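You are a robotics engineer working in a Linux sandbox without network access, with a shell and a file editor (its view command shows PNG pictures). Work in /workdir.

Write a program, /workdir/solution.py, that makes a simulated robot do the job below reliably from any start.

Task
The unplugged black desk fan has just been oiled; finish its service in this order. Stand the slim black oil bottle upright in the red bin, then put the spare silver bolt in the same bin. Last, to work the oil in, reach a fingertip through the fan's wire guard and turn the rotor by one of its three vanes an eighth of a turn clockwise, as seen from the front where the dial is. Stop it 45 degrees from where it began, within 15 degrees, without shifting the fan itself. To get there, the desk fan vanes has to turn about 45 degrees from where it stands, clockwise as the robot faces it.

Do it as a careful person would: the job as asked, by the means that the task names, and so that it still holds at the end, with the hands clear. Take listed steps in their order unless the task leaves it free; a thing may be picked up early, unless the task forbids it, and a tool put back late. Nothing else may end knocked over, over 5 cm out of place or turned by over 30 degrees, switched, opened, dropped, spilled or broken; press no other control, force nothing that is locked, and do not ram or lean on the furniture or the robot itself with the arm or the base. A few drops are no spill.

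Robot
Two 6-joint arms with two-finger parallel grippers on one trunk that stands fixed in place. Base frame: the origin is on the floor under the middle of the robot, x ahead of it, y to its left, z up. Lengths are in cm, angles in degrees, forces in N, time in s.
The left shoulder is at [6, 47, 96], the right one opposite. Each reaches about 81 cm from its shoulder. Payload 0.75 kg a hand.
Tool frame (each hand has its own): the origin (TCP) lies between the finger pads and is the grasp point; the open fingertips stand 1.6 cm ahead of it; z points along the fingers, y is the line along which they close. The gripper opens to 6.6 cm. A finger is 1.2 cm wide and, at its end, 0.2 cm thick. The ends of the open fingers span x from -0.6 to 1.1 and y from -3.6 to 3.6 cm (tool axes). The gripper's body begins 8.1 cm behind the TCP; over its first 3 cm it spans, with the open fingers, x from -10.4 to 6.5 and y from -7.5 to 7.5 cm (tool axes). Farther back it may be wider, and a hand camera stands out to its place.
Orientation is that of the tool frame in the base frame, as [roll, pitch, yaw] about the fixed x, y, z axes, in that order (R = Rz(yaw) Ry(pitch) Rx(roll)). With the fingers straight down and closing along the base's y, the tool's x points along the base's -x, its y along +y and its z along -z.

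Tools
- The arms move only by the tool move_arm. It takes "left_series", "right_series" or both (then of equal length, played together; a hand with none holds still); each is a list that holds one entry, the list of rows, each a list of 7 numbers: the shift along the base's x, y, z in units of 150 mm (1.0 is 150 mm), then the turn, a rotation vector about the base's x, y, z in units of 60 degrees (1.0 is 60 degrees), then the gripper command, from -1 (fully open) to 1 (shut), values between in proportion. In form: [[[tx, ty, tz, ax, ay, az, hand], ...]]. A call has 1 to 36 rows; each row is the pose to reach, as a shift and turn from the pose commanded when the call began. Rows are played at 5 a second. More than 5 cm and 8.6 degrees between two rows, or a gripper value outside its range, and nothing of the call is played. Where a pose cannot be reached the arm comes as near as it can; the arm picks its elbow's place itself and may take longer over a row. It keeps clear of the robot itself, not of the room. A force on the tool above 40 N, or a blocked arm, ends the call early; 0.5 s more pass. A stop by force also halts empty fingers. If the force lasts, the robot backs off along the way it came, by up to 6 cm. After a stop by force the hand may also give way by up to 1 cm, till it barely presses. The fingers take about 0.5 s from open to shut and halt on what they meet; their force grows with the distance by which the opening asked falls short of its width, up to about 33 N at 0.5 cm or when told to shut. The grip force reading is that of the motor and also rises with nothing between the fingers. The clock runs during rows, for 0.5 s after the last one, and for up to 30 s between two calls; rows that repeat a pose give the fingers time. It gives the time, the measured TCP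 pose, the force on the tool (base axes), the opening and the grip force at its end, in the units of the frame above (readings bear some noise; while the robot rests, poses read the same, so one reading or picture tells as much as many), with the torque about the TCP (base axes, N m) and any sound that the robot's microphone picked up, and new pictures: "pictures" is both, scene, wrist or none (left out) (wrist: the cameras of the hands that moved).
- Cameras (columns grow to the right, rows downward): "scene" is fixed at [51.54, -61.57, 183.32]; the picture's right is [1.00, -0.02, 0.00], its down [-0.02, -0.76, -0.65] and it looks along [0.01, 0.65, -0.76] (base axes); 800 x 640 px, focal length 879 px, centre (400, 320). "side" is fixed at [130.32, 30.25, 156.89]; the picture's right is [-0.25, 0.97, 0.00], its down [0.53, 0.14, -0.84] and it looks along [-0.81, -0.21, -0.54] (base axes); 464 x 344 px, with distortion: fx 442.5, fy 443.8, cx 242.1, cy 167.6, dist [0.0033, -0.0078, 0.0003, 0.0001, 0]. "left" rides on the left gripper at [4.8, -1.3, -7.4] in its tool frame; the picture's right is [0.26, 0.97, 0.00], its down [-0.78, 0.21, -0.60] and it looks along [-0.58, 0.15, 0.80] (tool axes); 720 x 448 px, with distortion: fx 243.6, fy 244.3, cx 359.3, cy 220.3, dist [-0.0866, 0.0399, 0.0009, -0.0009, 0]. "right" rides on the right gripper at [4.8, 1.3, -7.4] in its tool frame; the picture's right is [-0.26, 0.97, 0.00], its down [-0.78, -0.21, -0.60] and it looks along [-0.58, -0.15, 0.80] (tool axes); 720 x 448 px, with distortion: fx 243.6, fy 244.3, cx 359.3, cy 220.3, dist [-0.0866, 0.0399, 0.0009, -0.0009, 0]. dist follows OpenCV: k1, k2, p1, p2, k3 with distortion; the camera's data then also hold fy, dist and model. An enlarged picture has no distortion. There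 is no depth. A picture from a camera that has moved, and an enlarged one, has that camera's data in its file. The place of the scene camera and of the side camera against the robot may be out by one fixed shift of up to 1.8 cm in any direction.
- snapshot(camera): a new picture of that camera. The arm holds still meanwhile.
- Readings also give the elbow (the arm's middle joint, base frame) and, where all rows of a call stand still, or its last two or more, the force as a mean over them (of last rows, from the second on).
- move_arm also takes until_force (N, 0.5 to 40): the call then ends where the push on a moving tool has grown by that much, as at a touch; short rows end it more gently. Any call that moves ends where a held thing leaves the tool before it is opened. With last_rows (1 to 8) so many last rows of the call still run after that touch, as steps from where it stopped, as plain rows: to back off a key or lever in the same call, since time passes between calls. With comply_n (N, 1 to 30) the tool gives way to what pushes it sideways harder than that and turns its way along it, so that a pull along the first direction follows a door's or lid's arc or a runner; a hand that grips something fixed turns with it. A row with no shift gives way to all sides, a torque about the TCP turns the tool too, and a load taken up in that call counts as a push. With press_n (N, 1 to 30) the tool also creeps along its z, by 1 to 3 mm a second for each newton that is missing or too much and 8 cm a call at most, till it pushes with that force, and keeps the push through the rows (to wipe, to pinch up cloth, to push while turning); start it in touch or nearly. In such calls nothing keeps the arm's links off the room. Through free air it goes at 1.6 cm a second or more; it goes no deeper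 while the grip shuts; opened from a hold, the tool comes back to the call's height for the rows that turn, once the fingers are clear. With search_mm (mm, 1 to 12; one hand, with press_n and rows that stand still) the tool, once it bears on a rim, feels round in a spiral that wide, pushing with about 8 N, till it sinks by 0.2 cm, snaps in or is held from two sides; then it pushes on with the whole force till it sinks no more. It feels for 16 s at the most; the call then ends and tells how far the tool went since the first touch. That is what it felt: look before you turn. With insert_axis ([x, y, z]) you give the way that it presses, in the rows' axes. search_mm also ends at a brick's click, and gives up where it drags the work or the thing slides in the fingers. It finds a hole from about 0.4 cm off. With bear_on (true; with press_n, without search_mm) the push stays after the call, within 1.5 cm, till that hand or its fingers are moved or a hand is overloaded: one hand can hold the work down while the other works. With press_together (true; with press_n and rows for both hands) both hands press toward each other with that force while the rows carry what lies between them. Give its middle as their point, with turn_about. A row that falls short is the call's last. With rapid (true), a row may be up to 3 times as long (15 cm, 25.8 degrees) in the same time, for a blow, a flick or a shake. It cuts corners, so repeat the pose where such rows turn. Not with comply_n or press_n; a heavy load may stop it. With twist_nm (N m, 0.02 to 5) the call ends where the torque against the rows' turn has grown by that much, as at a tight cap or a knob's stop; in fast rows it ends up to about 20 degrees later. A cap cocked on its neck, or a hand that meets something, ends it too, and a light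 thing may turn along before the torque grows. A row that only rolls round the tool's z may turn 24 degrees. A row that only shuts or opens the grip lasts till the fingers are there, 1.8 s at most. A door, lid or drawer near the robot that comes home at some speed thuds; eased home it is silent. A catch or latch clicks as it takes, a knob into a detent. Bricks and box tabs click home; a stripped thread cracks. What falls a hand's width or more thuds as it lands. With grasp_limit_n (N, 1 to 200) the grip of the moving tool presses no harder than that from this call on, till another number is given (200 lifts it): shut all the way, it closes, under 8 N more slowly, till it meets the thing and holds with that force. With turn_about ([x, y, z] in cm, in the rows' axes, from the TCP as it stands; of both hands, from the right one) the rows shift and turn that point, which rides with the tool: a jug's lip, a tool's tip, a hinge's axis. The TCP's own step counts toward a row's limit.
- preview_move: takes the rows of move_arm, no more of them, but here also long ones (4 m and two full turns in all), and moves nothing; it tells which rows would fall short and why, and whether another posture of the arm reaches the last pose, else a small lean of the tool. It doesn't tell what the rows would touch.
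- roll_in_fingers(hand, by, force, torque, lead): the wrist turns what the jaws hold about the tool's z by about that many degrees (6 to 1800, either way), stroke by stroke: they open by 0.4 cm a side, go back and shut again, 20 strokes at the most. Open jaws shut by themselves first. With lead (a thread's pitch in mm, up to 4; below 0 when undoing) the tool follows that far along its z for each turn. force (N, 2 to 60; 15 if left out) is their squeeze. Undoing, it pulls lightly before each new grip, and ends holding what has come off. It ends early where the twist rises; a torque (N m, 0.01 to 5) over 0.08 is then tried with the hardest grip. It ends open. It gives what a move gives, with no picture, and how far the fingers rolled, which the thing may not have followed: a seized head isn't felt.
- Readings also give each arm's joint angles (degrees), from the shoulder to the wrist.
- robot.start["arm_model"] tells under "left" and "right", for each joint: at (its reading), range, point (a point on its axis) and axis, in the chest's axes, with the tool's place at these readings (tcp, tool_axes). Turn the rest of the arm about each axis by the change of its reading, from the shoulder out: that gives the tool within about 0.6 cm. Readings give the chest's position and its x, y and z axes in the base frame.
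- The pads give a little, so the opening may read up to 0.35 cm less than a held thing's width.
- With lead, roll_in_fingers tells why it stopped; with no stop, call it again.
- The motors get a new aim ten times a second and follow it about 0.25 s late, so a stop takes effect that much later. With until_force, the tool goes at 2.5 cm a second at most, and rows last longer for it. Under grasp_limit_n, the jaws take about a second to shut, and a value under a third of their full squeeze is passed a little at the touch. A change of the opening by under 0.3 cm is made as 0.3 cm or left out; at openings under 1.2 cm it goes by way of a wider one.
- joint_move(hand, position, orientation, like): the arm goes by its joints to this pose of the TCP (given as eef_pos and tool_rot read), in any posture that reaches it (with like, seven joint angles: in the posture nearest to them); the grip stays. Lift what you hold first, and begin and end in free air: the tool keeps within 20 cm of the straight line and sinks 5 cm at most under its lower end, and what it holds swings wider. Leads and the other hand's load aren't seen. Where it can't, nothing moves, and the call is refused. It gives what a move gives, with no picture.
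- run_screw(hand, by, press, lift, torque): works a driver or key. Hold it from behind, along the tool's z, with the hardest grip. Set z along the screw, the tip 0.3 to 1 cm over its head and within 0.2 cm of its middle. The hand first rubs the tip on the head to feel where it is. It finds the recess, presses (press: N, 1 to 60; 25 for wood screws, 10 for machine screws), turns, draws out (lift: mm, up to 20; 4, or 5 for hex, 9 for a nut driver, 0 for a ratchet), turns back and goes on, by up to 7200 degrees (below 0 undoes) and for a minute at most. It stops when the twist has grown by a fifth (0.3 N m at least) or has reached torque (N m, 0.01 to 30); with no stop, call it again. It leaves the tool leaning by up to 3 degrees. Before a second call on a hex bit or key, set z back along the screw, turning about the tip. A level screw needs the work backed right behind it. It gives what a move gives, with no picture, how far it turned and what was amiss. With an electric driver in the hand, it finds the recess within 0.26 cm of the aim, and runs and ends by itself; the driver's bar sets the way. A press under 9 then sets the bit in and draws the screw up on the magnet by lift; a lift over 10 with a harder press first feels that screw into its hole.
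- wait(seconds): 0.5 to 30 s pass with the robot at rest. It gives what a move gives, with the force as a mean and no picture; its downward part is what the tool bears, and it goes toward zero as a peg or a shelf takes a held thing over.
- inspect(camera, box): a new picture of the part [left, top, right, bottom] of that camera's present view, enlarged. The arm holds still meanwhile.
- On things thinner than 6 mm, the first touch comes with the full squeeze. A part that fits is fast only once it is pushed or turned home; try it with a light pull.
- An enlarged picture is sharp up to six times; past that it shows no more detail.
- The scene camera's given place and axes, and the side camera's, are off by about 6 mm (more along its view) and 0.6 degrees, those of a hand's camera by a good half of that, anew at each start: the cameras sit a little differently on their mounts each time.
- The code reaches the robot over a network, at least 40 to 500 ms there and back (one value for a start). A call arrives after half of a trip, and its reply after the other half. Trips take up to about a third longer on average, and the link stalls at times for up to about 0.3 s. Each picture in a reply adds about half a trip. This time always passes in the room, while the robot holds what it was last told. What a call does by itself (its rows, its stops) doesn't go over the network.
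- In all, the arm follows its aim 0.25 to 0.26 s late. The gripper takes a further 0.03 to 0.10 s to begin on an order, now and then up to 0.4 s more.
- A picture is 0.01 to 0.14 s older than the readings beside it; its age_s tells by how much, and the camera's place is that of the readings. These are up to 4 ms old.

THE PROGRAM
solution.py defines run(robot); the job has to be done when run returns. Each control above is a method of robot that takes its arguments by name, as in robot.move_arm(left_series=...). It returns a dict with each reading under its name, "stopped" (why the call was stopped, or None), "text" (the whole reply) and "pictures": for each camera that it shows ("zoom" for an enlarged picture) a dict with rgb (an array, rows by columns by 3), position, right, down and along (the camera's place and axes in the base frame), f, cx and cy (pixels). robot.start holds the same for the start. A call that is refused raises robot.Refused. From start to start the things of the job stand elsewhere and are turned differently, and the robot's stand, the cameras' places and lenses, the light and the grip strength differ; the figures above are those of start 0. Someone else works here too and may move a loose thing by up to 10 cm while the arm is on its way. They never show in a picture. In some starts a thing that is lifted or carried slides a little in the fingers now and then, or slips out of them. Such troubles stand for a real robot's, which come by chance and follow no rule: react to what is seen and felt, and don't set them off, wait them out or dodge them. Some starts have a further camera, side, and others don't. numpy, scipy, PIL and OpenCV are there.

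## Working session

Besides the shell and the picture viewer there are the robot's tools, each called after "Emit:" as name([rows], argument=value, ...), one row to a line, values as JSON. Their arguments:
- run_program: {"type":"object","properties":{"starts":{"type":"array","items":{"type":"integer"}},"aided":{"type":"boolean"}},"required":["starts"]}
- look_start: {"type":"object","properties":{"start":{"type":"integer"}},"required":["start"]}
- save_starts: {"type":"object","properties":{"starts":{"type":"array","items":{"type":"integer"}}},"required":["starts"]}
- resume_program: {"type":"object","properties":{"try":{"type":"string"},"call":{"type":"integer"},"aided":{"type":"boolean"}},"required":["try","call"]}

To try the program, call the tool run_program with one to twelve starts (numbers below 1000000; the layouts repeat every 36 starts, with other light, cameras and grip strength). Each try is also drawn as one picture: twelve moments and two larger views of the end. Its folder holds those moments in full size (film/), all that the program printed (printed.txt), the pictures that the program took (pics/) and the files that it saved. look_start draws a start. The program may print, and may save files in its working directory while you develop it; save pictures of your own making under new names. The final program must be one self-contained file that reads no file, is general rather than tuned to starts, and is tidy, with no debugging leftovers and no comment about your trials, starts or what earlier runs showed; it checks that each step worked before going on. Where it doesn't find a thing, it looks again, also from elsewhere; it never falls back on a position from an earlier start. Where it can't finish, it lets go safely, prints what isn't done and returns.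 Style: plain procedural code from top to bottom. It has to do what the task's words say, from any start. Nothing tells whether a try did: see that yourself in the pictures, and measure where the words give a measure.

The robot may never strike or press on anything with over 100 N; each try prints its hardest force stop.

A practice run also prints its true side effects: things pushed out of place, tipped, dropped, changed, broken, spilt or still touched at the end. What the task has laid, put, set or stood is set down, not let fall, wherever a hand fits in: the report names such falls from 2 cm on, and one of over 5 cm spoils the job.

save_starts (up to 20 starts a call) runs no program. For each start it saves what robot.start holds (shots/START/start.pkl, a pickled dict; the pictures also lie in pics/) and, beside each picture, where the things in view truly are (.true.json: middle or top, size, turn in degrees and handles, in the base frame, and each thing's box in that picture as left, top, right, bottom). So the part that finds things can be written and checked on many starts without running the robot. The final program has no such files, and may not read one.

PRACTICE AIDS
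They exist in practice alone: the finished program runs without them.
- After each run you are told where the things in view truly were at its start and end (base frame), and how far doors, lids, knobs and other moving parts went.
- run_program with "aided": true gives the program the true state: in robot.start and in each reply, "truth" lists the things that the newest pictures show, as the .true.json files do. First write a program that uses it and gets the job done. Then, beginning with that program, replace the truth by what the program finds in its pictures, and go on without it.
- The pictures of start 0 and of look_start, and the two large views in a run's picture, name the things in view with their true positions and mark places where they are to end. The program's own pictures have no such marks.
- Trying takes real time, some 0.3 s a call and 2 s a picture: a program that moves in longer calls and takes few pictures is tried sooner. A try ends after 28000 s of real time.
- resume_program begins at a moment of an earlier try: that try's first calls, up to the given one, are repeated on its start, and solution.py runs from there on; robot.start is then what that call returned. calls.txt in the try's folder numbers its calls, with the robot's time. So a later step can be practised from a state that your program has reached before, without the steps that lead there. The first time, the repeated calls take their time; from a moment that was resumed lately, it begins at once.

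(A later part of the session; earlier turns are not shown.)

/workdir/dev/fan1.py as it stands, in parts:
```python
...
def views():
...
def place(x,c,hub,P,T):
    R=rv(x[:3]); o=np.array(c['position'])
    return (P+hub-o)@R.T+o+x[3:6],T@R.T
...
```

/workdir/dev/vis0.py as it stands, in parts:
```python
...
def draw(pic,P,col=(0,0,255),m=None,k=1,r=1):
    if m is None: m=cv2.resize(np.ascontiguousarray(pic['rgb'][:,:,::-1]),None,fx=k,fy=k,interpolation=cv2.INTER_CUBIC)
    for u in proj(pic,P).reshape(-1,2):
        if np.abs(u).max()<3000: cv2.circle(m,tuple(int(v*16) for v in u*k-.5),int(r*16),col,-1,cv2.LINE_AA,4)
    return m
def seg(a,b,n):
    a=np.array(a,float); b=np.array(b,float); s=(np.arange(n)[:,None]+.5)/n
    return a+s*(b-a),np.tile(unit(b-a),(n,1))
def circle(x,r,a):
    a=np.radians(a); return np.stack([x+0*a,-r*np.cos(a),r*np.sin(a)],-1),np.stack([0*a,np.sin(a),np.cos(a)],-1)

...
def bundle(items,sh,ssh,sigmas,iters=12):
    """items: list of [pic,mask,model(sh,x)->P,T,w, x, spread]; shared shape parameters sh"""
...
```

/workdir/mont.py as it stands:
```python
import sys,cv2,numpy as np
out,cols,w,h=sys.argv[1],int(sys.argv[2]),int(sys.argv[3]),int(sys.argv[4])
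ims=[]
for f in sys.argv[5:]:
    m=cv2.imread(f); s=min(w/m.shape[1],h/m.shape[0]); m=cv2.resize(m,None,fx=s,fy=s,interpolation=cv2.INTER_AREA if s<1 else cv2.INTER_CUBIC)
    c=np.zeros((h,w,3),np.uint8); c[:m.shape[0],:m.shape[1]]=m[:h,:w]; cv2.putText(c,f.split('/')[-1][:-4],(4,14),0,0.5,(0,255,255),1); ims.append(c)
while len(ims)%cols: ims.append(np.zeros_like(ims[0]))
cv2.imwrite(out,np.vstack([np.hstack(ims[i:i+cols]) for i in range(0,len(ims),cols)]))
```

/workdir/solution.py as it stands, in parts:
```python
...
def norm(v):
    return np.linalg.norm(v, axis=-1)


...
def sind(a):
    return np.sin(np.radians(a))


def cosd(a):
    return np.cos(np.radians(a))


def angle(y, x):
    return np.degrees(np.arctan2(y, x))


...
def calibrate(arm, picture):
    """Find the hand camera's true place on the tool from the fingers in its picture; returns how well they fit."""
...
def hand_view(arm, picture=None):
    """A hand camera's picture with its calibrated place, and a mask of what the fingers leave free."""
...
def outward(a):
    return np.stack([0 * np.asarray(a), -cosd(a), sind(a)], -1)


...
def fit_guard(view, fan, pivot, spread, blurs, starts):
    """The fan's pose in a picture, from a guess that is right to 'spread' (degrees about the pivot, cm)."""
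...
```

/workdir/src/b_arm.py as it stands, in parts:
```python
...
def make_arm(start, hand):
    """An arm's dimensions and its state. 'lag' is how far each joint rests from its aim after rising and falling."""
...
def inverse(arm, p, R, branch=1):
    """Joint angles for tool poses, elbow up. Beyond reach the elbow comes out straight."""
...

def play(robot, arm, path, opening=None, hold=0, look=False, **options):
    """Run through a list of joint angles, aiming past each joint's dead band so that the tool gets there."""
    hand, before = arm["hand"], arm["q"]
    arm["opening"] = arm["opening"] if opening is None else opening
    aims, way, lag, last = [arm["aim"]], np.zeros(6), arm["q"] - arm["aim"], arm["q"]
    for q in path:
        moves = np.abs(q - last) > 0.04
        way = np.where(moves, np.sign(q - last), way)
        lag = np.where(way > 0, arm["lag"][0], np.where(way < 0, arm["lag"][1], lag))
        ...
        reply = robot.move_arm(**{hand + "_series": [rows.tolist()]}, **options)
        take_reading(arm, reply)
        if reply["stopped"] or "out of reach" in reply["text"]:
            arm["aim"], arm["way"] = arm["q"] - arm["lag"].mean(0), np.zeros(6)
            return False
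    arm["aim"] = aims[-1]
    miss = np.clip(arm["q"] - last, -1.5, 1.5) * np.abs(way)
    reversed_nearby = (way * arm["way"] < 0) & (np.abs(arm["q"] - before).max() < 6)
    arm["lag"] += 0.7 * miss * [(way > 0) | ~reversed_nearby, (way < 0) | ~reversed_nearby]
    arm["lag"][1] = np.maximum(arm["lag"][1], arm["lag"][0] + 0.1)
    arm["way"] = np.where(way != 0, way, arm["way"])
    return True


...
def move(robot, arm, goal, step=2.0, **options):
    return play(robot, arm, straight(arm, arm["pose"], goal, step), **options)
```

Emit:
run_program(starts=[12], aided=true)

```text
start 12: the program ran to its end; ended at 75 s after 55 calls; force stops 0; side effects: none; picture: runs/014_start12/film.png
truly, at the start (base frame, cm): sealed contact oil bottle middle [55.4, 0.5, 91.5], turned 179.0 degrees; rework bin top [63.1, 19.5, 85.3], turned 169.0 degrees; bolt middle [52.5, -29.7, 85.9], turned 3.0 degrees; rework bin middle [63.1, 19.5, 88.0], turned 169.0 degrees; desk fan vanes middle [69.3, -20.0, 111.5], turned to -0.0 degrees (shut 0.0, open 180.0)
truly, at the end (base frame, cm): sealed contact oil bottle middle [55.4, 0.5, 91.5], turned 179.0 degrees; rework bin top [63.1, 19.5, 85.3], turned 169.0 degrees; bolt middle [52.5, -29.7, 85.9], turned 3.0 degrees; rework bin middle [63.1, 19.5, 88.0], turned 169.0 degrees; desk fan vanes middle [68.5, -21.6, 111.5], turned to -0.7 degrees (shut 0.0, open 180.0); desk fan middle [72.6, -20.9, 104.9], turned -80.0 degrees; level sensor middle [78.6, -46.0, 87.5], turned -90.0 degrees; desk fan speed dial middle [65.7, -22.1, 89.7], turned to 0.0 degrees (shut 0.0, open 120.0); desk fan plug middle [83.8, -33.9, 87.1], turned -95.0 degrees; desk fan cord middle [81.1, -29.1, 86.0]; programming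 jig test key middle [88.8, -30.0, 89.6], slid to -0.0 (shut 0.0, open 0.3); programming jig flash key middle [88.8, -25.5, 89.6], slid to -0.0 (shut 0.0, open 0.3); insulation tester hood middle [98.7, -62.0, 101.2], turned to -0.0 degrees (shut 0.0, open 80.0); programming jig clamp middle [100.3, -20.0, 95.8], turned to -0.0 degrees (shut 0.0, open 80.0); programming jig power switch middle [88.6, -9.0, 89.8], turned to -7.0 degrees (shut -7.0, open 7.0); programming jig middle [101.0, -20.0, 89.4], turned -90.0 degrees
truly, parts that move: desk fan vanes turns from 0 (shut) to 180 (open) degrees: -0 at the start, -0.9 to 0.1 on the way, -0.7 at the end; desk fan speed dial turns from 0 (shut) to 120 (open) degrees: 0 at the start, 0 to 0 on the way, 0 at the end; insulation tester power switch turns from -7 (shut) to 7 (open) degrees: -7 at the start, -7 to -7 on the way, -7 at the end; programming jig test key slides from 0 (shut) to 3 (open) mm: -0 at the start, -0 to -0 on the way, -0 at the end; programming jig flash key slides from 0 (shut) to 3 (open) mm: -0 at the start, -0 to -0 on the way, -0 at the end; programming jig clamp turns from 0 (shut) to 80 (open) degrees: -0 at the start, -0 to -0 on the way, -0 at the end; programming jig power switch turns from -7 (shut) to 7 (open) degrees: -7 at the start, -7 to -7 on the way, -7 at the end; insulation tester hood turns from 0 (shut) to 80 (open) degrees: -0 at the start, -0 to -0 on the way, -0 at the end
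] ax 39.2 fan [ 68.46 -21.9  113.  ] true [71.2, -21.0, 111.5] [0.99, 0.14, 0.0] -0.7
mid True a 20 t 55 d 1.0 s 0.00 err [-0.47  0.29 -0.55] sc 0.44 tip [-2.52 11.17 24.05] ax 39.6 fan [ 68.48 -21.92 112.92] true [71.2, -21.0, 111.5] [0.99, 0.14, 0.0] -0.8
back True a 20 t 55 d -3.0 s 0.00 err [ 0.65 -0.42  0.26] sc 0.44 tip [-4.45 13.85 15.63] ax 40.0 fan [ 68.52 -21.83 113.1 ] true [71.2, -21.0, 111.5] [0.99, 0.14, 0.0] -0.8
in True a -5 t 45 d -3.0 s 0.00 err [-0.22  0.17  0.6 ] sc 0.40 tip [-4.99 12.04 -3.82] ax 33.7 fan [ 69.24 -22.69 112.87] true [71.2, -21.0, 111.5] [0.99, 0.14, 0.0] -0.8
in True a -5 t 45 d -2.0 s 0.00 err [-0.46 -0.19 -0.16] sc 0.42 tip [-4.3  13.06 -2.9 ] ax 30.4 fan [ 69.24 -22.73 112.86] true [71.2, -21.0, 111.5] [0.99, 0.14, 0.0] -0.8
in True a -5 t 45 d -1.0 s 0.00 err [-0.3   0.34  0.02] sc 0.40 tip [-3.66 12.19 -3.35] ax 30.1 fan [ 69.19 -22.63 112.85] true [71.2, -21.0, 111.5] [0.99, 0.14, 0.0] -0.8
in True a -5 t 45 d 0.0 s 0.00 err [-0.2   0.09  0.02] sc 0.46 tip [-2.58 11.78 -3.92] ax 29.8 fan [ 69.13 -22.62 112.83] true [71.2, -21.0, 111.5] [0.99, 0.14, 0.0] -0.8
in True a -5 t 45 d 1.0 s 0.00 err [-0.01  0.01 -0.07] sc 0.46 tip [-1.62 11.39 -4.73] ax 30.9 fan [ 69.13 -22.64 112.89] true [71.2, -21.0, 111.5] [0.99, 0.14, 0.0] -0.8
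out True a -5 t 45 d 1.0 s 0.30 err [-0.22 -0.08  0.04] sc 0.46 tip [-1.44 11.64 -3.95] ax 30.5 fan [ 69.15 -22.65 112.95] true [71.2, -21.0, 111.5] [0.99, 0.14, 0.0] -0.8
out True a -5 t 45 d 1.0 s 0.60 err [-0.01  0.18  0.04] sc 0.46 tip [-1.45 11.66 -4.97] ax 30.7 fan [ 69.13 -22.7  112.88] true [71.2, -21.0, 111.5] [0.99, 0.14, 0.0] -0.8
out True a -5 t 45 d 1.0 s 0.90 err [-0.    0.35  0.24] sc 0.47 tip [-1.46 11.68 -5.32] ax 31.1 fan [ 69.32 -22.66 112.92] true [71.3, -20.9, 111.5] [0.99, 0.14, -0.01] -0.8
out True a -5 t 45 d 1.0 s 1.20 err [-0.06  0.36  0.29] sc 0.47 tip [-1.34 11.64 -4.91] ax 29.6 fan [ 69.13 -22.92 112.91] true [71.1, -21.1, 111.5] [0.99, 0.17, 0.0] -0.8
dome True a -5 t 45 d 1.0 s -0.30 err [ 0.29 -0.32 -0.21] sc 0.47 tip [-2.06 11.13 -6.66] ax 27.8 fan [ 69.08 -22.9  112.75] true [71.1, -21.1, 111.5] [0.99, 0.17, 0.0] -0.6
mid True a -5 t 45 d 1.0 s 0.00 err [ 0.06 -0.07 -0.02] sc 0.48 tip [-1.97 11.17 -6.44] ax 28.3 fan [ 69.06 -22.83 112.9 ] true [71.1, -21.1, 111.5] [0.99, 0.17, 0.0] -0.6
back True a -5 t 45 d -3.0 s 0.00 err [-0.02 -0.32 -0.27] sc 0.43 tip [-5.21 13.75 -5.61] ax 30.2 fan [ 69.24 -22.88 113.  ] true [71.1, -21.1, 111.5] [0.99, 0.17, 0.0] -0.7
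```

```bash
cd /workdir && cat runs/014_start12/printed.txt
```

```text
cal 1.5188268411242114
 True a 20 t 45 d -7.0 s 0.00 err [ 0.09 -0.08  0.03] sc 0.47 tip [-8.98 14.53 17.16] ax 30.7 fan [ 69.94 -20.59 112.96] true [72.0, -20.0, 111.5] [1.0, 0.0, 0.0] -0.0
 True a 20 t 45 d -4.0 s 0.00 err [0.04 0.03 0.06] sc 0.45 tip [-5.7  13.77 20.86] ax 31.1 fan [ 69.83 -20.7  112.95] true [72.0, -20.0, 111.5] [1.0, 0.0, 0.0] -0.0
in True a 20 t 45 d -3.0 s 0.00 err [-0.02 -0.   -0.02] sc 0.44 tip [-5.16 13.36 20.27] ax 30.4 fan [ 69.82 -20.71 112.93] true [72.0, -20.0, 111.5] [1.0, 0.0, 0.0] -0.0
in True a 20 t 45 d -2.0 s 0.00 err [-0.09  0.01 -0.01] sc 0.42 tip [-4.27 12.89 20.54] ax 30.5 fan [ 69.81 -20.71 112.86] true [72.0, -20.0, 111.5] [1.0, 0.0, 0.0] -0.0
in True a 20 t 45 d -1.0 s 0.00 err [-0.02 -0.   -0.02] sc 0.39 tip [-3.54 12.39 19.49] ax 29.1 fan [ 69.68 -20.63 112.79] true [72.0, -20.0, 111.5] [1.0, 0.0, 0.0] -0.0
in True a 20 t 45 d 0.0 s 0.00 err [ 0.05 -0.05  0.07] sc 0.44 tip [-2.44 11.93 19.72] ax 29.9 fan [ 69.63 -20.51 112.84] true [72.0, -20.0, 111.5] [1.0, 0.0, 0.0] -0.0
in True a 20 t 45 d 1.0 s 0.00 err [ 0.01  0.14 -0.01] sc 0.39 tip [-1.65 11.11 20.84] ax 31.1 fan [ 69.66 -20.61 113.07] true [72.0, -20.0, 111.5] [1.0, 0.0, 0.0] -0.0
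out True a 20 t 45 d 1.0 s 0.30 err [ 0.1  -0.08  0.16] sc 0.42 tip [-1.43 11.54 18.67] ax 30.2 fan [ 69.7  -20.64 112.97] true [72.0, -20.0, 111.5] [1.0, 0.0, 0.0] -0.0
out True a 20 t 45 d 1.0 s 0.60 err [-0.33  0.21 -0.01] sc 0.38 tip [-1.6  11.63 21.38] ax 30.5 fan [ 69.66 -20.68 113.1 ] true [72.0, -20.0, 111.5] [1.0, 0.0, 0.0] 0.0
out True a 20 t 45 d 1.0 s 0.90 err [-0.39  0.31  0.15] sc 0.42 tip [-1.55 11.63 21.87] ax 29.8 fan [ 69.69 -20.76 113.07] true [72.0, -20.1, 111.5] [1.0, 0.01, 0.0] 0.1
out True a 20 t 45 d 1.0 s 1.20 err [-0.1   0.35  0.17] sc 0.39 tip [-1.48 11.63 21.09] ax 28.6 fan [ 69.49 -20.97 113.03] true [71.8, -20.2, 111.5] [1.0, 0.04, 0.0] -0.0
dome True a 20 t 45 d 1.0 s -0.30 err [ 0.02 -0.24 -0.19] sc 0.38 tip [-2.04 10.93 20.52] ax 27.5 fan [ 69.42 -21.   113.08] true [71.8, -20.2, 111.5] [1.0, 0.04, 0.0] -0.0
mid True a 20 t 45 d 1.0 s 0.00 err [0.29 0.03 0.12] sc 0.43 tip [-1.93 10.94 19.03] ax 27.6 fan [ 69.44 -20.89 112.83] true [71.8, -20.2, 111.5] [1.0, 0.04, 0.0] -0.1
back True a 20 t 45 d -3.0 s 0.00 err [ 0.08 -0.42 -0.31] sc 0.39 tip [-5.03 13.79 19.08] ax 30.2 fan [ 69.58 -21.01 112.95] true [71.8, -20.2, 111.5] [1.0, 0.04, 0.0] -0.1
in True a 20 t 30 d -3.0 s 0.00 err [-0.38  0.07 -0.04] sc 0.43 tip [-5.58 12.56 22.47] ax 16.0 fan [ 69.71 -21.2  112.64] true [71.8, -20.2, 111.5] [1.0, 0.04, 0.0] -0.1
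in True a 20 t 30 d -2.0 s 0.00 err [0.28 0.05 0.14] sc 0.43 tip [-4.31 12.21 19.6 ] ax 15.3 fan [ 69.67 -21.31 112.53] true [71.8, -20.2, 111.5] [1.0, 0.04, 0.0] -0.1
in True a 20 t 30 d -1.0 s 0.00 err [ 0.12  0.11 -0.03] sc 0.40 tip [-3.56 12.06 19.46] ax 15.5 fan [ 69.61 -21.28 112.53] true [71.8, -20.2, 111.5] [1.0, 0.04, 0.0] -0.1
in True a 20 t 30 d 0.0 s 0.00 err [ 0.05 -0.04  0.02] sc 0.35 tip [-2.62 11.95 19.05] ax 14.9 fan [ 69.61 -21.15 112.64] true [71.8, -20.2, 111.5] [1.0, 0.04, 0.0] -0.1
in True a 20 t 30 d 1.0 s 0.00 err [ 0.02  0.05 -0.01] sc 0.34 tip [-1.61 11.56 20.06] ax 14.4 fan [ 69.5  -21.11 112.67] true [71.8, -20.2, 111.5] [1.0, 0.04, 0.0] -0.1
out True a 20 t 30 d 1.0 s 0.30 err [ 0.09  0.02 -0.01] sc 0.32 tip [-1.54 11.9  19.29] ax 15.1 fan [ 69.46 -21.08 112.62] true [71.8, -20.2, 111.5] [1.0, 0.04, 0.0] -0.1
out True a 20 t 30 d 1.0 s 0.60 err [0.06 0.31 0.1 ] sc 0.34 tip [-1.52 11.89 19.5 ] ax 15.5 fan [ 69.46 -21.08 112.58] true [71.8, -20.2, 111.5] [1.0, 0.04, 0.0] -0.1
out True a 20 t 30 d 1.0 s 0.90 err [0.05 0.52 0.21] sc 0.33 tip [-1.55 11.93 19.66] ax 15.7 fan [ 69.49 -21.06 112.66] true [71.8, -20.3, 111.5] [1.0, 0.04, 0.0] -0.1
out True a 20 t 30 d 1.0 s 1.20 err [0.12 0.28 0.18] sc 0.27 tip [-1.34 11.92 19.83] ax 15.9 fan [ 69.68 -21.64 112.6 ] true [71.4, -20.6, 111.5] [1.0, 0.09, 0.0] -0.6
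dome True a 20 t 30 d 1.0 s -0.30 err [-0.05 -0.73 -0.27] sc 0.28 tip [-1.66 11.38 21.75] ax 14.2 fan [ 69.61 -21.89 112.46] true [71.3, -20.7, 111.5] [0.99, 0.11, 0.0] -0.9
mid True a 20 t 30 d 1.0 s 0.00 err [-0.08 -0.45 -0.13] sc 0.29 tip [-1.63 11.37 21.82] ax 14.5 fan [ 69.67 -21.87 112.47] true [71.3, -20.7, 111.5] [0.99, 0.11, 0.0] -0.9
back True a 20 t 30 d -3.0 s 0.00 err [-0.03 -0.21 -0.11] sc 0.44 tip [-5.54 12.47 20.58] ax 12.3 fan [ 69.14 -22.   112.58] true [71.3, -20.7, 111.5] [0.99, 0.11, 0.0] -0.9
in True a 20 t 55 d -3.0 s 0.00 err [ 0.88 -0.23 -0.01] sc 0.41 tip [-4.63 14.17 14.65] ax 38.5 fan [ 68.74 -21.6  113.1 ] true [71.3, -20.7, 111.5] [0.99, 0.11, 0.0] -0.9
in True a 20 t 55 d -2.0 s 0.00 err [0.07 0.45 0.56] sc 0.43 tip [-4.16 12.57 19.07] ax 40.6 fan [ 68.64 -21.44 113.03] true [71.3, -20.7, 111.5] [0.99, 0.11, 0.0] -0.9
in True a 20 t 55 d -1.0 s 0.00 err [0.01 0.15 0.24] sc 0.43 tip [-3.27 12.31 20.13] ax 40.7 fan [ 68.58 -21.36 113.  ] true [71.3, -20.7, 111.5] [0.99, 0.11, 0.0] -0.9
in True a 20 t 55 d 0.0 s 0.00 err [-0.    0.03  0.08] sc 0.44 tip [-2.4  11.63 20.94] ax 40.8 fan [ 68.55 -21.52 112.99] true [71.3, -20.7, 111.5] [0.99, 0.11, 0.0] -0.9
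in True a 20 t 55 d 1.0 s 0.00 err [-0.15 -0.08 -0.  ] sc 0.46 tip [-1.68 11.19 20.87] ax 40.2 fan [ 68.55 -21.55 113.13] true [71.3, -20.7, 111.5] [0.99, 0.11, 0.0] -0.9
out True a 20 t 55 d 1.0 s 0.30 err [ 0.8  -0.07  0.2 ] sc 0.44 tip [-1.48 11.3  16.13] ax 39.7 fan [ 68.52 -21.65 112.81] true [71.3, -20.7, 111.5] [0.99, 0.12, 0.0] -0.9
out True a 20 t 55 d 1.0 s 0.60 err [1.36 0.16 0.17] sc 0.43 tip [-1.57 11.4  13.41] ax 39.9 fan [ 68.53 -21.7  112.82] true [71.2, -20.7, 111.5] [0.99, 0.12, 0.0] -0.8
out True a 20 t 55 d 1.0 s 0.90 err [2.15 0.16 0.38] sc 0.43 tip [-1.35 11.44  9.24] ax 38.8 fan [ 68.5  -21.78 112.92] true [71.2, -20.9, 111.5] [0.99, 0.14, 0.0] -0.5
out True a 20 t 55 d 1.0 s 1.20 err [ 1.62  0.59 -0.27] sc 0.47 tip [-1.89 11.76 12.42] ax 38.8 fan [ 68.46 -21.91 112.96] true [71.2, -21.0, 111.5] [0.99, 0.14, 0.0] -0.5
dome True a 20 t 55 d 1.0 s -0.30 err [ 1.96 -0.32  0.72] sc 0.41 tip [-1.48 10.38  9.66] ax 39.2 fan [ 68.46 -21.9  113.  ] true [71.2, -21.0, 111.5] [0.99, 0.14, 0.0] -0.7
mid True a 20 t 55 d 1.0 s 0.00 err [-0.47  0.29 -0.55] sc 0.44 tip [-2.52 11.17 24.05] ax 39.6 fan [ 68.48 -21.92 112.92] true [71.2, -21.0, 111.5] [0.99, 0.14, 0.0] -0.8
back True a 20 t 55 d -3.0 s 0.00 err [ 0.65 -0.42  0.26] sc 0.44 tip [-4.45 13.85 15.63] ax 40.0 fan [ 68.52 -21.83 113.1 ] true [71.2, -21.0, 111.5] [0.99, 0.14, 0.0] -0.8
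in True a -5 t 45 d -3.0 s 0.00 err [-0.22  0.17  0.6 ] sc 0.40 tip [-4.99 12.04 -3.82] ax 33.7 fan [ 69.24 -22.69 112.87] true [71.2, -21.0, 111.5] [0.99, 0.14, 0.0] -0.8
in True a -5 t 45 d -2.0 s 0.00 err [-0.46 -0.19 -0.16] sc 0.42 tip [-4.3  13.06 -2.9 ] ax 30.4 fan [ 69.24 -22.73 112.86] true [71.2, -21.0, 111.5] [0.99, 0.14, 0.0] -0.8
in True a -5 t 45 d -1.0 s 0.00 err [-0.3   0.34  0.02] sc 0.40 tip [-3.66 12.19 -3.35] ax 30.1 fan [ 69.19 -22.63 112.85] true [71.2, -21.0, 111.5] [0.99, 0.14, 0.0] -0.8
in True a -5 t 45 d 0.0 s 0.00 err [-0.2   0.09  0.02] sc 0.46 tip [-2.58 11.78 -3.92] ax 29.8 fan [ 69.13 -22.62 112.83] true [71.2, -21.0, 111.5] [0.99, 0.14, 0.0] -0.8
in True a -5 t 45 d 1.0 s 0.00 err [-0.01  0.01 -0.07] sc 0.46 tip [-1.62 11.39 -4.73] ax 30.9 fan [ 69.13 -22.64 112.89] true [71.2, -21.0, 111.5] [0.99, 0.14, 0.0] -0.8
out True a -5 t 45 d 1.0 s 0.30 err [-0.22 -0.08  0.04] sc 0.46 tip [-1.44 11.64 -3.95] ax 30.5 fan [ 69.15 -22.65 112.95] true [71.2, -21.0, 111.5] [0.99, 0.14, 0.0] -0.8
out True a -5 t 45 d 1.0 s 0.60 err [-0.01  0.18  0.04] sc 0.46 tip [-1.45 11.66 -4.97] ax 30.7 fan [ 69.13 -22.7  112.88] true [71.2, -21.0, 111.5] [0.99, 0.14, 0.0] -0.8
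out True a -5 t 45 d 1.0 s 0.90 err [-0.    0.35  0.24] sc 0.47 tip [-1.46 11.68 -5.32] ax 31.1 fan [ 69.32 -22.66 112.92] true [71.3, -20.9, 111.5] [0.99, 0.14, -0.01] -0.8
out True a -5 t 45 d 1.0 s 1.20 err [-0.06  0.36  0.29] sc 0.47 tip [-1.34 11.64 -4.91] ax 29.6 fan [ 69.13 -22.92 112.91] true [71.1, -21.1, 111.5] [0.99, 0.17, 0.0] -0.8
dome True a -5 t 45 d 1.0 s -0.30 err [ 0.29 -0.32 -0.21] sc 0.47 tip [-2.06 11.13 -6.66] ax 27.8 fan [ 69.08 -22.9  112.75] true [71.1, -21.1, 111.5] [0.99, 0.17, 0.0] -0.6
mid True a -5 t 45 d 1.0 s 0.00 err [ 0.06 -0.07 -0.02] sc 0.48 tip [-1.97 11.17 -6.44] ax 28.3 fan [ 69.06 -22.83 112.9 ] true [71.1, -21.1, 111.5] [0.99, 0.17, 0.0] -0.6
back True a -5 t 45 d -3.0 s 0.00 err [-0.02 -0.32 -0.27] sc 0.43 tip [-5.21 13.75 -5.61] ax 30.2 fan [ 69.24 -22.88 113.  ] true [71.1, -21.1, 111.5] [0.99, 0.17, 0.0] -0.7
```

```bash
cd /workdir
cd dev && cat > vane1.py <<'EOF'
from models import *
import fan1
np.set_printoptions(linewidth=200,suppress=True,precision=2)
V=[v for v in fan1.views() if v[0] not in('s1',)]; X=pickle.load(open('fanX3.pkl','rb'))[1]
# tip radius, (x,a) of cw and ccw corners, same at r=8, r=4.5
SH=np.array([11.3,-1.4,-30,1.4,30,-1.3,-30,1.3,30,-1.0,-30,1.0,30,0])
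def vane(sh):
    parts=[]
    for k in range(3):
        s=(np.arange(24)+.5)/24; f=lambda s:circle(sh[1]+s*(sh[3]-sh[1])+sh[13]*4*s*(1-s),sh[0],120*k+sh[2]+s*(sh[4]-sh[2]))[0]
        parts.append((f(s),(f(s+1e-3)-f(s))/np.linalg.norm(f(s+1e-3)-f(s),axis=1)[:,None]))
        pt=lambda x,r,a:circle(x,r,np.array(a+120.*k))[0]
        for o in(0,2):
            parts.append(seg(pt(sh[1+o],sh[0],sh[2+o]),pt(sh[5+o],8,sh[6+o]),10)); parts.append(seg(pt(sh[5+o],8,sh[6+o]),pt(sh[9+o],4.5,sh[10+o]),8))
    return [np.concatenate(v) for v in zip(*parts)]
items=[]
for (n,c,hub,mask,hand),x in zip(V,X):
    def mod(sh,_,c=c,hub=hub,x=x):
        P,T=vane(sh); P,T=fan1.place(x,c,hub,P*1.011,T); return P,T,np.ones(len(P))
    items.append([c,mask,mod,np.zeros(1),np.ones(1)])
sh=bundle(items,SH,np.array([.5,.5,4,.5,4,.5,4,.5,4,.5,4,.5,4,.3]),(6,4,3,2,1),10)
for v,it in zip(V,items): cv2.imwrite(f'../v/f_{v[0]}.png',draw(it[0],it[2](sh,it[3])[0],r=1.5))
EOF
python3 vane1.py; cd ..; python3 mont.py v/m.png 2 900 563 v/f_cz1.png v/f_cz3.png v/f_cz5.png v/f_f7.png v/f_f13.png v/f_s3.png
```

```text
6 [ 11.5   -1.9  -32.96   2.01  31.8   -1.28 -28.66   0.48  30.67  -1.75 -36.74   0.84  25.4   -0.08] [0.42 0.43 0.32 0.39 0.43 0.45 0.64 0.75 0.61 0.82 0.63 0.56]
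4 [ 11.44  -1.78 -32.2    1.96  31.78  -1.27 -28.6    0.13  29.52  -1.66 -38.83   1.06  26.72  -0.1 ] [0.35 0.38 0.25 0.29 0.38 0.34 0.43 0.67 0.42 0.59 0.48 0.43]
3 [ 11.43  -1.77 -31.84   1.83  31.37  -1.24 -29.21  -0.07  29.77  -1.66 -38.71   1.15  27.12  -0.06] [0.34 0.34 0.2  0.28 0.34 0.29 0.35 0.77 0.39 0.53 0.42 0.38]
2 [ 11.43  -1.78 -31.8    1.72  30.96  -1.2  -29.65  -0.18  30.55  -1.68 -38.02   1.14  27.49  -0.02] [0.29 0.26 0.19 0.25 0.32 0.24 0.31 0.76 0.36 0.48 0.35 0.3 ]
1 [ 11.43  -1.78 -31.7    1.69  30.82  -1.2  -29.91  -0.22  30.65  -1.65 -38.06   1.05  28.82  -0.03] [0.21 0.18 0.17 0.22 0.31 0.17 0.24 0.66 0.3  0.38 0.27 0.19]
```

View /workdir/v/m.png

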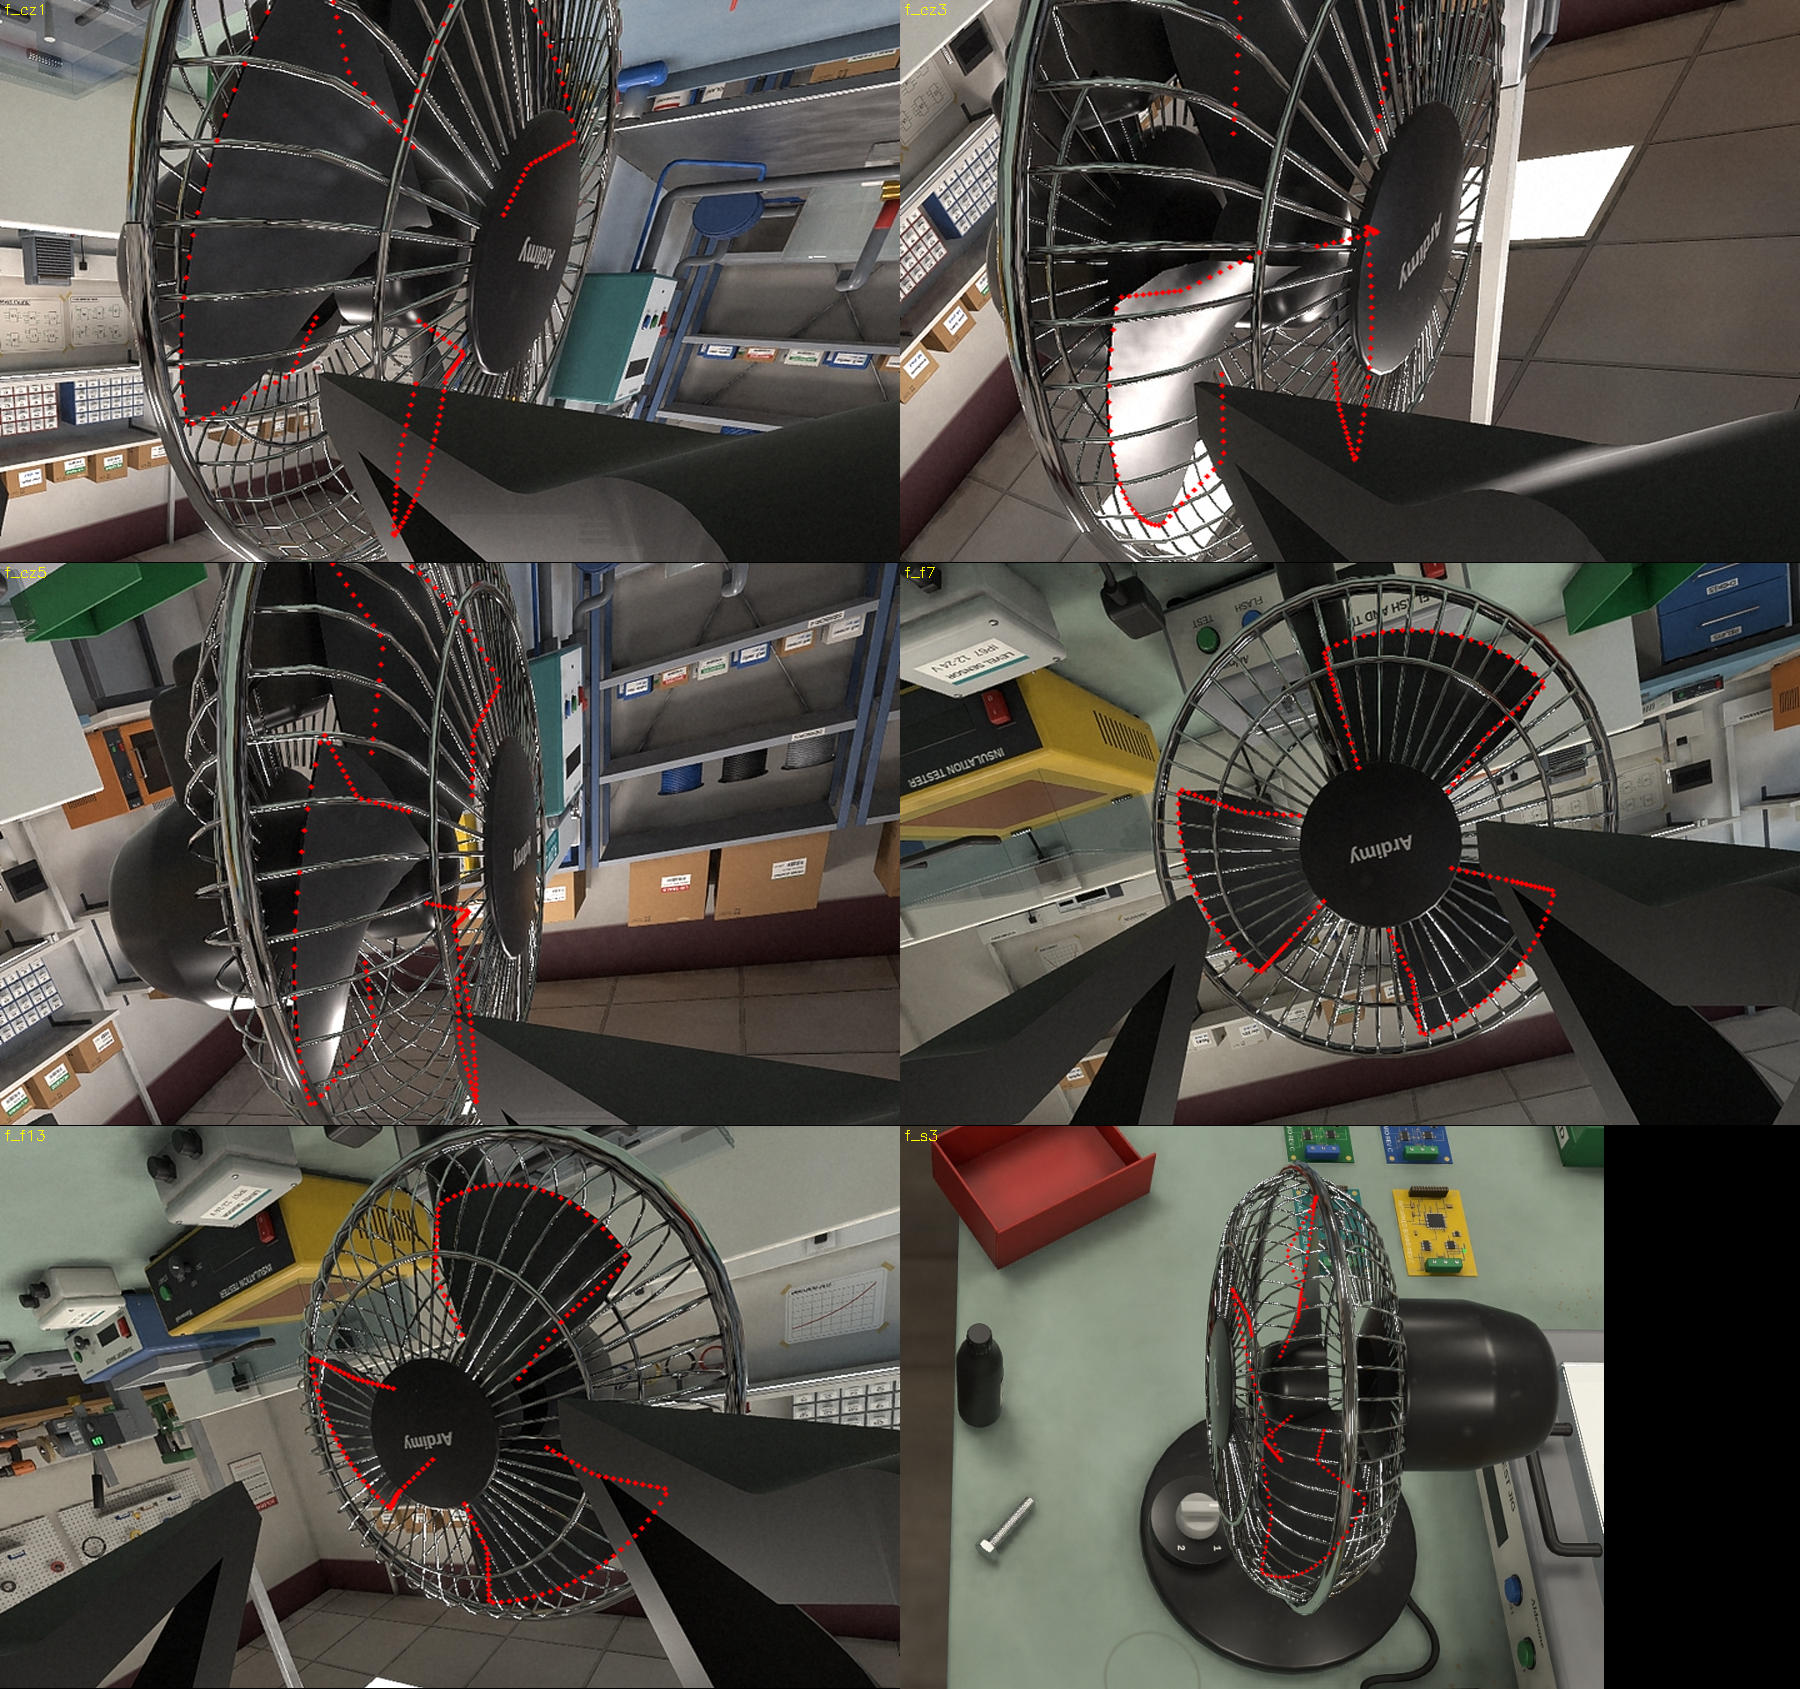

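```bash
cd /workdir && python3 - <<'EOF'
import re
s=open('src/b_arm.py').read()
s=s.replace('def play(robot, arm, path, opening=None, hold=0, look=False, **options):','def play(robot, arm, path, opening=None, hold=0, look=False, learn=0.7, **options):').replace('arm["lag"] += 0.7 * miss','arm["lag"] += learn * miss')
open('src/b_arm.py','w').write(s)
EOF
cat > dev/xlib.py <<'EOF'
import pickle
np.set_printoptions(precision=2,suppress=True,linewidth=200)
TIP=np.array([.32,3.37,1.6]); FAX=np.array([0,-sind(14.7),cosd(14.7)]); FN=np.array([0,-cosd(14.7),-sind(14.7)])
def truth(r,name): return [t for t in r['truth'] if name in t['name'] and 'centre' in t][0]
def section(fan,pts):
    Q=(np.array(pts)-fan[0])@fan[1]; return np.stack([Q[...,0],np.hypot(Q[...,1],Q[...,2]),angle(Q[...,2],-Q[...,1])],-1)
def slot_pose(fan,a,tilt,d,side,M=(-2.78,11.87)):
    z=cosd(tilt)*X-sind(tilt)*outward(a); x=-outward(a+90); R=np.column_stack([x,np.cross(z,x),z])
    return fan[0]+fan[1]@(M[0]*X+M[1]*outward(a)+R@(d*FAX+side*FN-TIP)),fan[1]@R
def gaps(fan,pose):
    p,R=pose; tip=section(fan,p+R@TIP); back=section(fan,p+R@(TIP-3*FAX)); ax=angle(back[1]-tip[1],tip[0]-back[0])
    u=np.array([cosd(ax),-sind(ax)]); n=np.array([sind(ax),cosd(ax)]); D=np.array([-3.4,11.45])-tip[:2]; C=np.array([-2.16,12.29])-tip[:2]
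    return tip,ax,np.array([-D@n-.09+.158*D@u,C@n-.09+.158*C@u])
EOF
cat > dev/x14.py <<'EOF'
def run(robot):
    arm=make_arm(robot.start,'right'); print('cal',calibrate(arm,robot.start['pictures']['right']))
    fan=(np.array(truth(robot.start,'vanes')['centre']),np.eye(3)); log=[]
    def go(a,tilt,d,wide=False,tag='',learn=0.7):
        nonlocal fan
        goal=slot_pose(fan,a,tilt,d,0); ok=move(robot,arm,goal,step=0.5 if learn<.5 else 1,look=True,learn=learn)
        p,R=arm['pose']; e=R.T@(p+R@TIP-goal[0]-goal[1]@TIP)
        fan,sc=fit_guard(hand_view(arm),fan,p+R@TIP,(2.5,.8) if wide else (.8,.25),(6,3,2,1.3) if wide else (3,2,1.3),300 if wide else 30)
        t=truth(arm['reply'],'vanes'); tip,ax,g=gaps(fan,arm['pose'])
        print(tag,'' if ok else 'STOP','a %d d %.1f'%(a,d),'err',e,'sc %.2f'%sc,'tip',tip,'ax %.1f'%ax,'gaps',g,'fan',fan[0],'true',t['pivot'],t['axis'],t['now'])
        log.append((tag,(a,tilt,d),arm['pose'],fan,sc,arm['reply']))
        return t['now']
    q=inverse(arm,*slot_pose(fan,12,45,-9,0)); play(robot,arm,np.linspace(arm['q'],q,25)[1:])
    go(12,45,-6,True); go(12,45,-3,True)
    for d in(-1.5,0,1): go(12,45,d,tag='in')
    go(10,45,1.8,tag='in',learn=0); go(8,45,2.5,tag='in',learn=0)
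    for a in np.arange(4,-45,-4):
        if go(a,45,2.5,tag='cw',learn=0)>45: break
    for d in(1.8,1,-1,-4): go(a,45,d,tag='out',learn=0)
    pickle.dump((arm['mount'],log),open('log.pkl','wb'))
EOF
cat src/[a-d]_*.py dev/xlib.py dev/x14.py > solution.py
```

```text
(no output)
```

Emit:
run_program(starts=[12], aided=true)

```text
start 12: the program ran to its end; ended at 43 s after 25 calls; force stops 0; side effects: none; picture: runs/015_start12/film.png
truly, at the start (base frame, cm): sealed contact oil bottle middle [55.4, 0.5, 91.5], turned 179.0 degrees; rework bin top [63.1, 19.5, 85.3], turned 169.0 degrees; bolt middle [52.5, -29.7, 85.9], turned 3.0 degrees; rework bin middle [63.1, 19.5, 88.0], turned 169.0 degrees; desk fan vanes middle [69.3, -20.0, 111.5], turned to -0.0 degrees (shut 0.0, open 180.0)
truly, at the end (base frame, cm): sealed contact oil bottle middle [55.4, 0.5, 91.5], turned 179.0 degrees; rework bin top [63.1, 19.5, 85.3], turned 169.0 degrees; bolt middle [52.5, -29.7, 85.9], turned 3.0 degrees; rework bin middle [63.1, 19.5, 88.0], turned 169.0 degrees; desk fan vanes middle [69.4, -20.0, 111.5], turned to 40.4 degrees (shut 0.0, open 180.0); desk fan middle [73.5, -20.0, 104.9], turned -90.0 degrees; desk fan speed dial middle [66.5, -20.0, 89.7], turned to 0.0 degrees (shut 0.0, open 120.0); desk fan cord middle [81.1, -29.7, 86.1]; desk fan plug middle [83.8, -34.0, 87.1], turned -89.0 degrees; level sensor middle [78.6, -46.0, 87.5], turned -90.0 degrees; programming jig test key middle [88.8, -30.0, 89.6], slid to -0.0 (shut 0.0, open 0.3); programming jig flash key middle [88.8, -25.5, 89.6], slid to -0.0 (shut 0.0, open 0.3); insulation tester power switch middle [86.1, -50.2, 90.2], turned to -7.0 degrees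 (shut -7.0, open 7.0); programming jig power switch middle [88.6, -9.0, 89.8], turned to -7.0 degrees (shut -7.0, open 7.0); programming jig clamp middle [100.3, -20.0, 95.8], turned to -0.0 degrees (shut 0.0, open 80.0); programming jig middle [101.0, -20.0, 89.4], turned -90.0 degrees
truly, parts that move: desk fan vanes turns from 0 (shut) to 180 (open) degrees: -0 at the start, -0.1 to 40.4 on the way, 40.4 at the end; desk fan speed dial turns from 0 (shut) to 120 (open) degrees: 0 at the start, 0 to 0 on the way, 0 at the end; insulation tester power switch turns from -7 (shut) to 7 (open) degrees: -7 at the start, -7 to -7 on the way, -7 at the end; programming jig test key slides from 0 (shut) to 3 (open) mm: -0 at the start, -0 to -0 on the way, -0 at the end; programming jig flash key slides from 0 (shut) to 3 (open) mm: -0 at the start, -0 to -0 on the way, -0 at the end; programming jig clamp turns from 0 (shut) to 80 (open) degrees: -0 at the start, -0 to -0 on the way, -0 at the end; programming jig power switch turns from -7 (shut) to 7 (open) degrees: -7 at the start, -7 to -7 on the way, -7 at the end; insulation tester hood turns from 0 (shut) to 80 (open) degrees: -0 at the start, -0 to -0 on the way, -0 at the end
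n [ 70.02 -21.39 112.85] true [72.0, -20.0, 111.5] [1.0, 0.0, 0.0] -0.1
cw  a -8 d 2.5 err [ 0.05  0.04 -0.04] sc 0.41 tip [-0.67 10.47 -7.78] ax 30.6 gaps [0.   0.37] fan [ 70.03 -21.48 112.57] true [72.0, -20.0, 111.5] [1.0, 0.0, 0.0] 4.1
cw  a -12 d 2.5 err [0.15 0.16 0.04] sc 0.43 tip [ -0.71  10.34 -12.65] ax 30.7 gaps [-0.13  0.49] fan [ 70.11 -21.59 112.47] true [72.0, -20.0, 111.5] [1.0, 0.0, 0.0] 7.2
cw  a -16 d 2.5 err [0.18 0.18 0.06] sc 0.42 tip [ -0.77  10.41 -16.98] ax 30.6 gaps [-0.09  0.48] fan [ 70.19 -21.61 112.39] true [72.0, -20.0, 111.5] [1.0, 0.0, 0.0] 10.3
cw  a -20 d 2.5 err [-0.07  0.16  0.  ] sc 0.47 tip [ -0.68  10.38 -19.42] ax 31.1 gaps [-0.05  0.42] fan [ 70.23 -21.72 112.34] true [72.0, -20.0, 111.5] [1.0, 0.0, 0.0] 12.7
cw  a -24 d 2.5 err [-0.28  0.02 -0.05] sc 0.48 tip [ -0.69  10.57 -22.48] ax 30.3 gaps [0.08 0.31] fan [ 70.22 -21.79 112.32] true [72.0, -20.0, 111.5] [1.0, 0.0, 0.0] 15.7
cw  a -28 d 2.5 err [-0.61 -0.07 -0.15] sc 0.51 tip [ -0.71  10.73 -24.26] ax 30.0 gaps [0.21 0.22] fan [ 70.22 -21.8  112.22] true [72.0, -20.0, 111.5] [1.0, 0.0, 0.0] 17.9
cw  a -32 d 2.5 err [-0.17  0.01  0.04] sc 0.55 tip [ -0.64  10.62 -32.31] ax 30.1 gaps [0.13 0.25] fan [ 70.24 -21.82 112.33] true [72.0, -20.0, 111.5] [1.0, 0.0, 0.0] 27.6
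cw  a -36 d 2.5 err [-0.51 -0.07 -0.03] sc 0.54 tip [ -0.63  10.6  -33.3 ] ax 30.0 gaps [0.11 0.27] fan [ 70.27 -21.87 112.23] true [72.0, -20.0, 111.5] [1.0, 0.0, 0.0] 28.7
cw  a -40 d 2.5 err [-0.01  0.03  0.02] sc 0.50 tip [ -0.62  10.46 -40.12] ax 30.0 gaps [-0.01  0.37] fan [ 70.23 -21.97 112.18] true [72.0, -20.0, 111.5] [1.0, 0.0, 0.0] 36.4
cw  a -44 d 2.5 err [0.18 0.2  0.11] sc 0.55 tip [ -0.62  10.35 -44.18] ax 30.9 gaps [-0.07  0.41] fan [ 70.22 -21.97 112.11] true [72.0, -20.0, 111.5] [1.0, 0.0, 0.0] 40.4
out  a -44 d 1.8 err [ 0.32 -0.04 -0.08] sc 0.57 tip [ -1.31  10.99 -45.72] ax 30.1 gaps [0.25 0.38] fan [ 70.27 -21.99 112.06] true [72.0, -20.0, 111.5] [1.0, 0.0, 0.0] 40.4
out  a -44 d 1.0 err [0.37 0.3  0.01] sc 0.60 tip [ -2.19  11.15 -46.88] ax 30.2 gaps [0.07 0.82] fan [ 70.26 -21.98 112.07] true [72.0, -20.0, 111.5] [1.0, 0.0, 0.0] 40.4
out  a -44 d -1.0 err [0.39 0.23 0.08] sc 0.60 tip [ -3.83  12.12 -46.06] ax 30.6 gaps [0.39 1.11] fan [ 70.34 -22.01 112.04] true [72.0, -20.0, 111.5] [1.0, 0.0, 0.0] 40.4
out  a -44 d -4.0 err [0.25 0.35 0.15] sc 0.61 tip [ -6.4   13.41 -44.49] ax 31.2 gaps [0.6  1.81] fan [ 70.46 -22.2  111.98] true [72.0, -20.0, 111.5] [1.0, 0.0, 0.0] 40.4
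```

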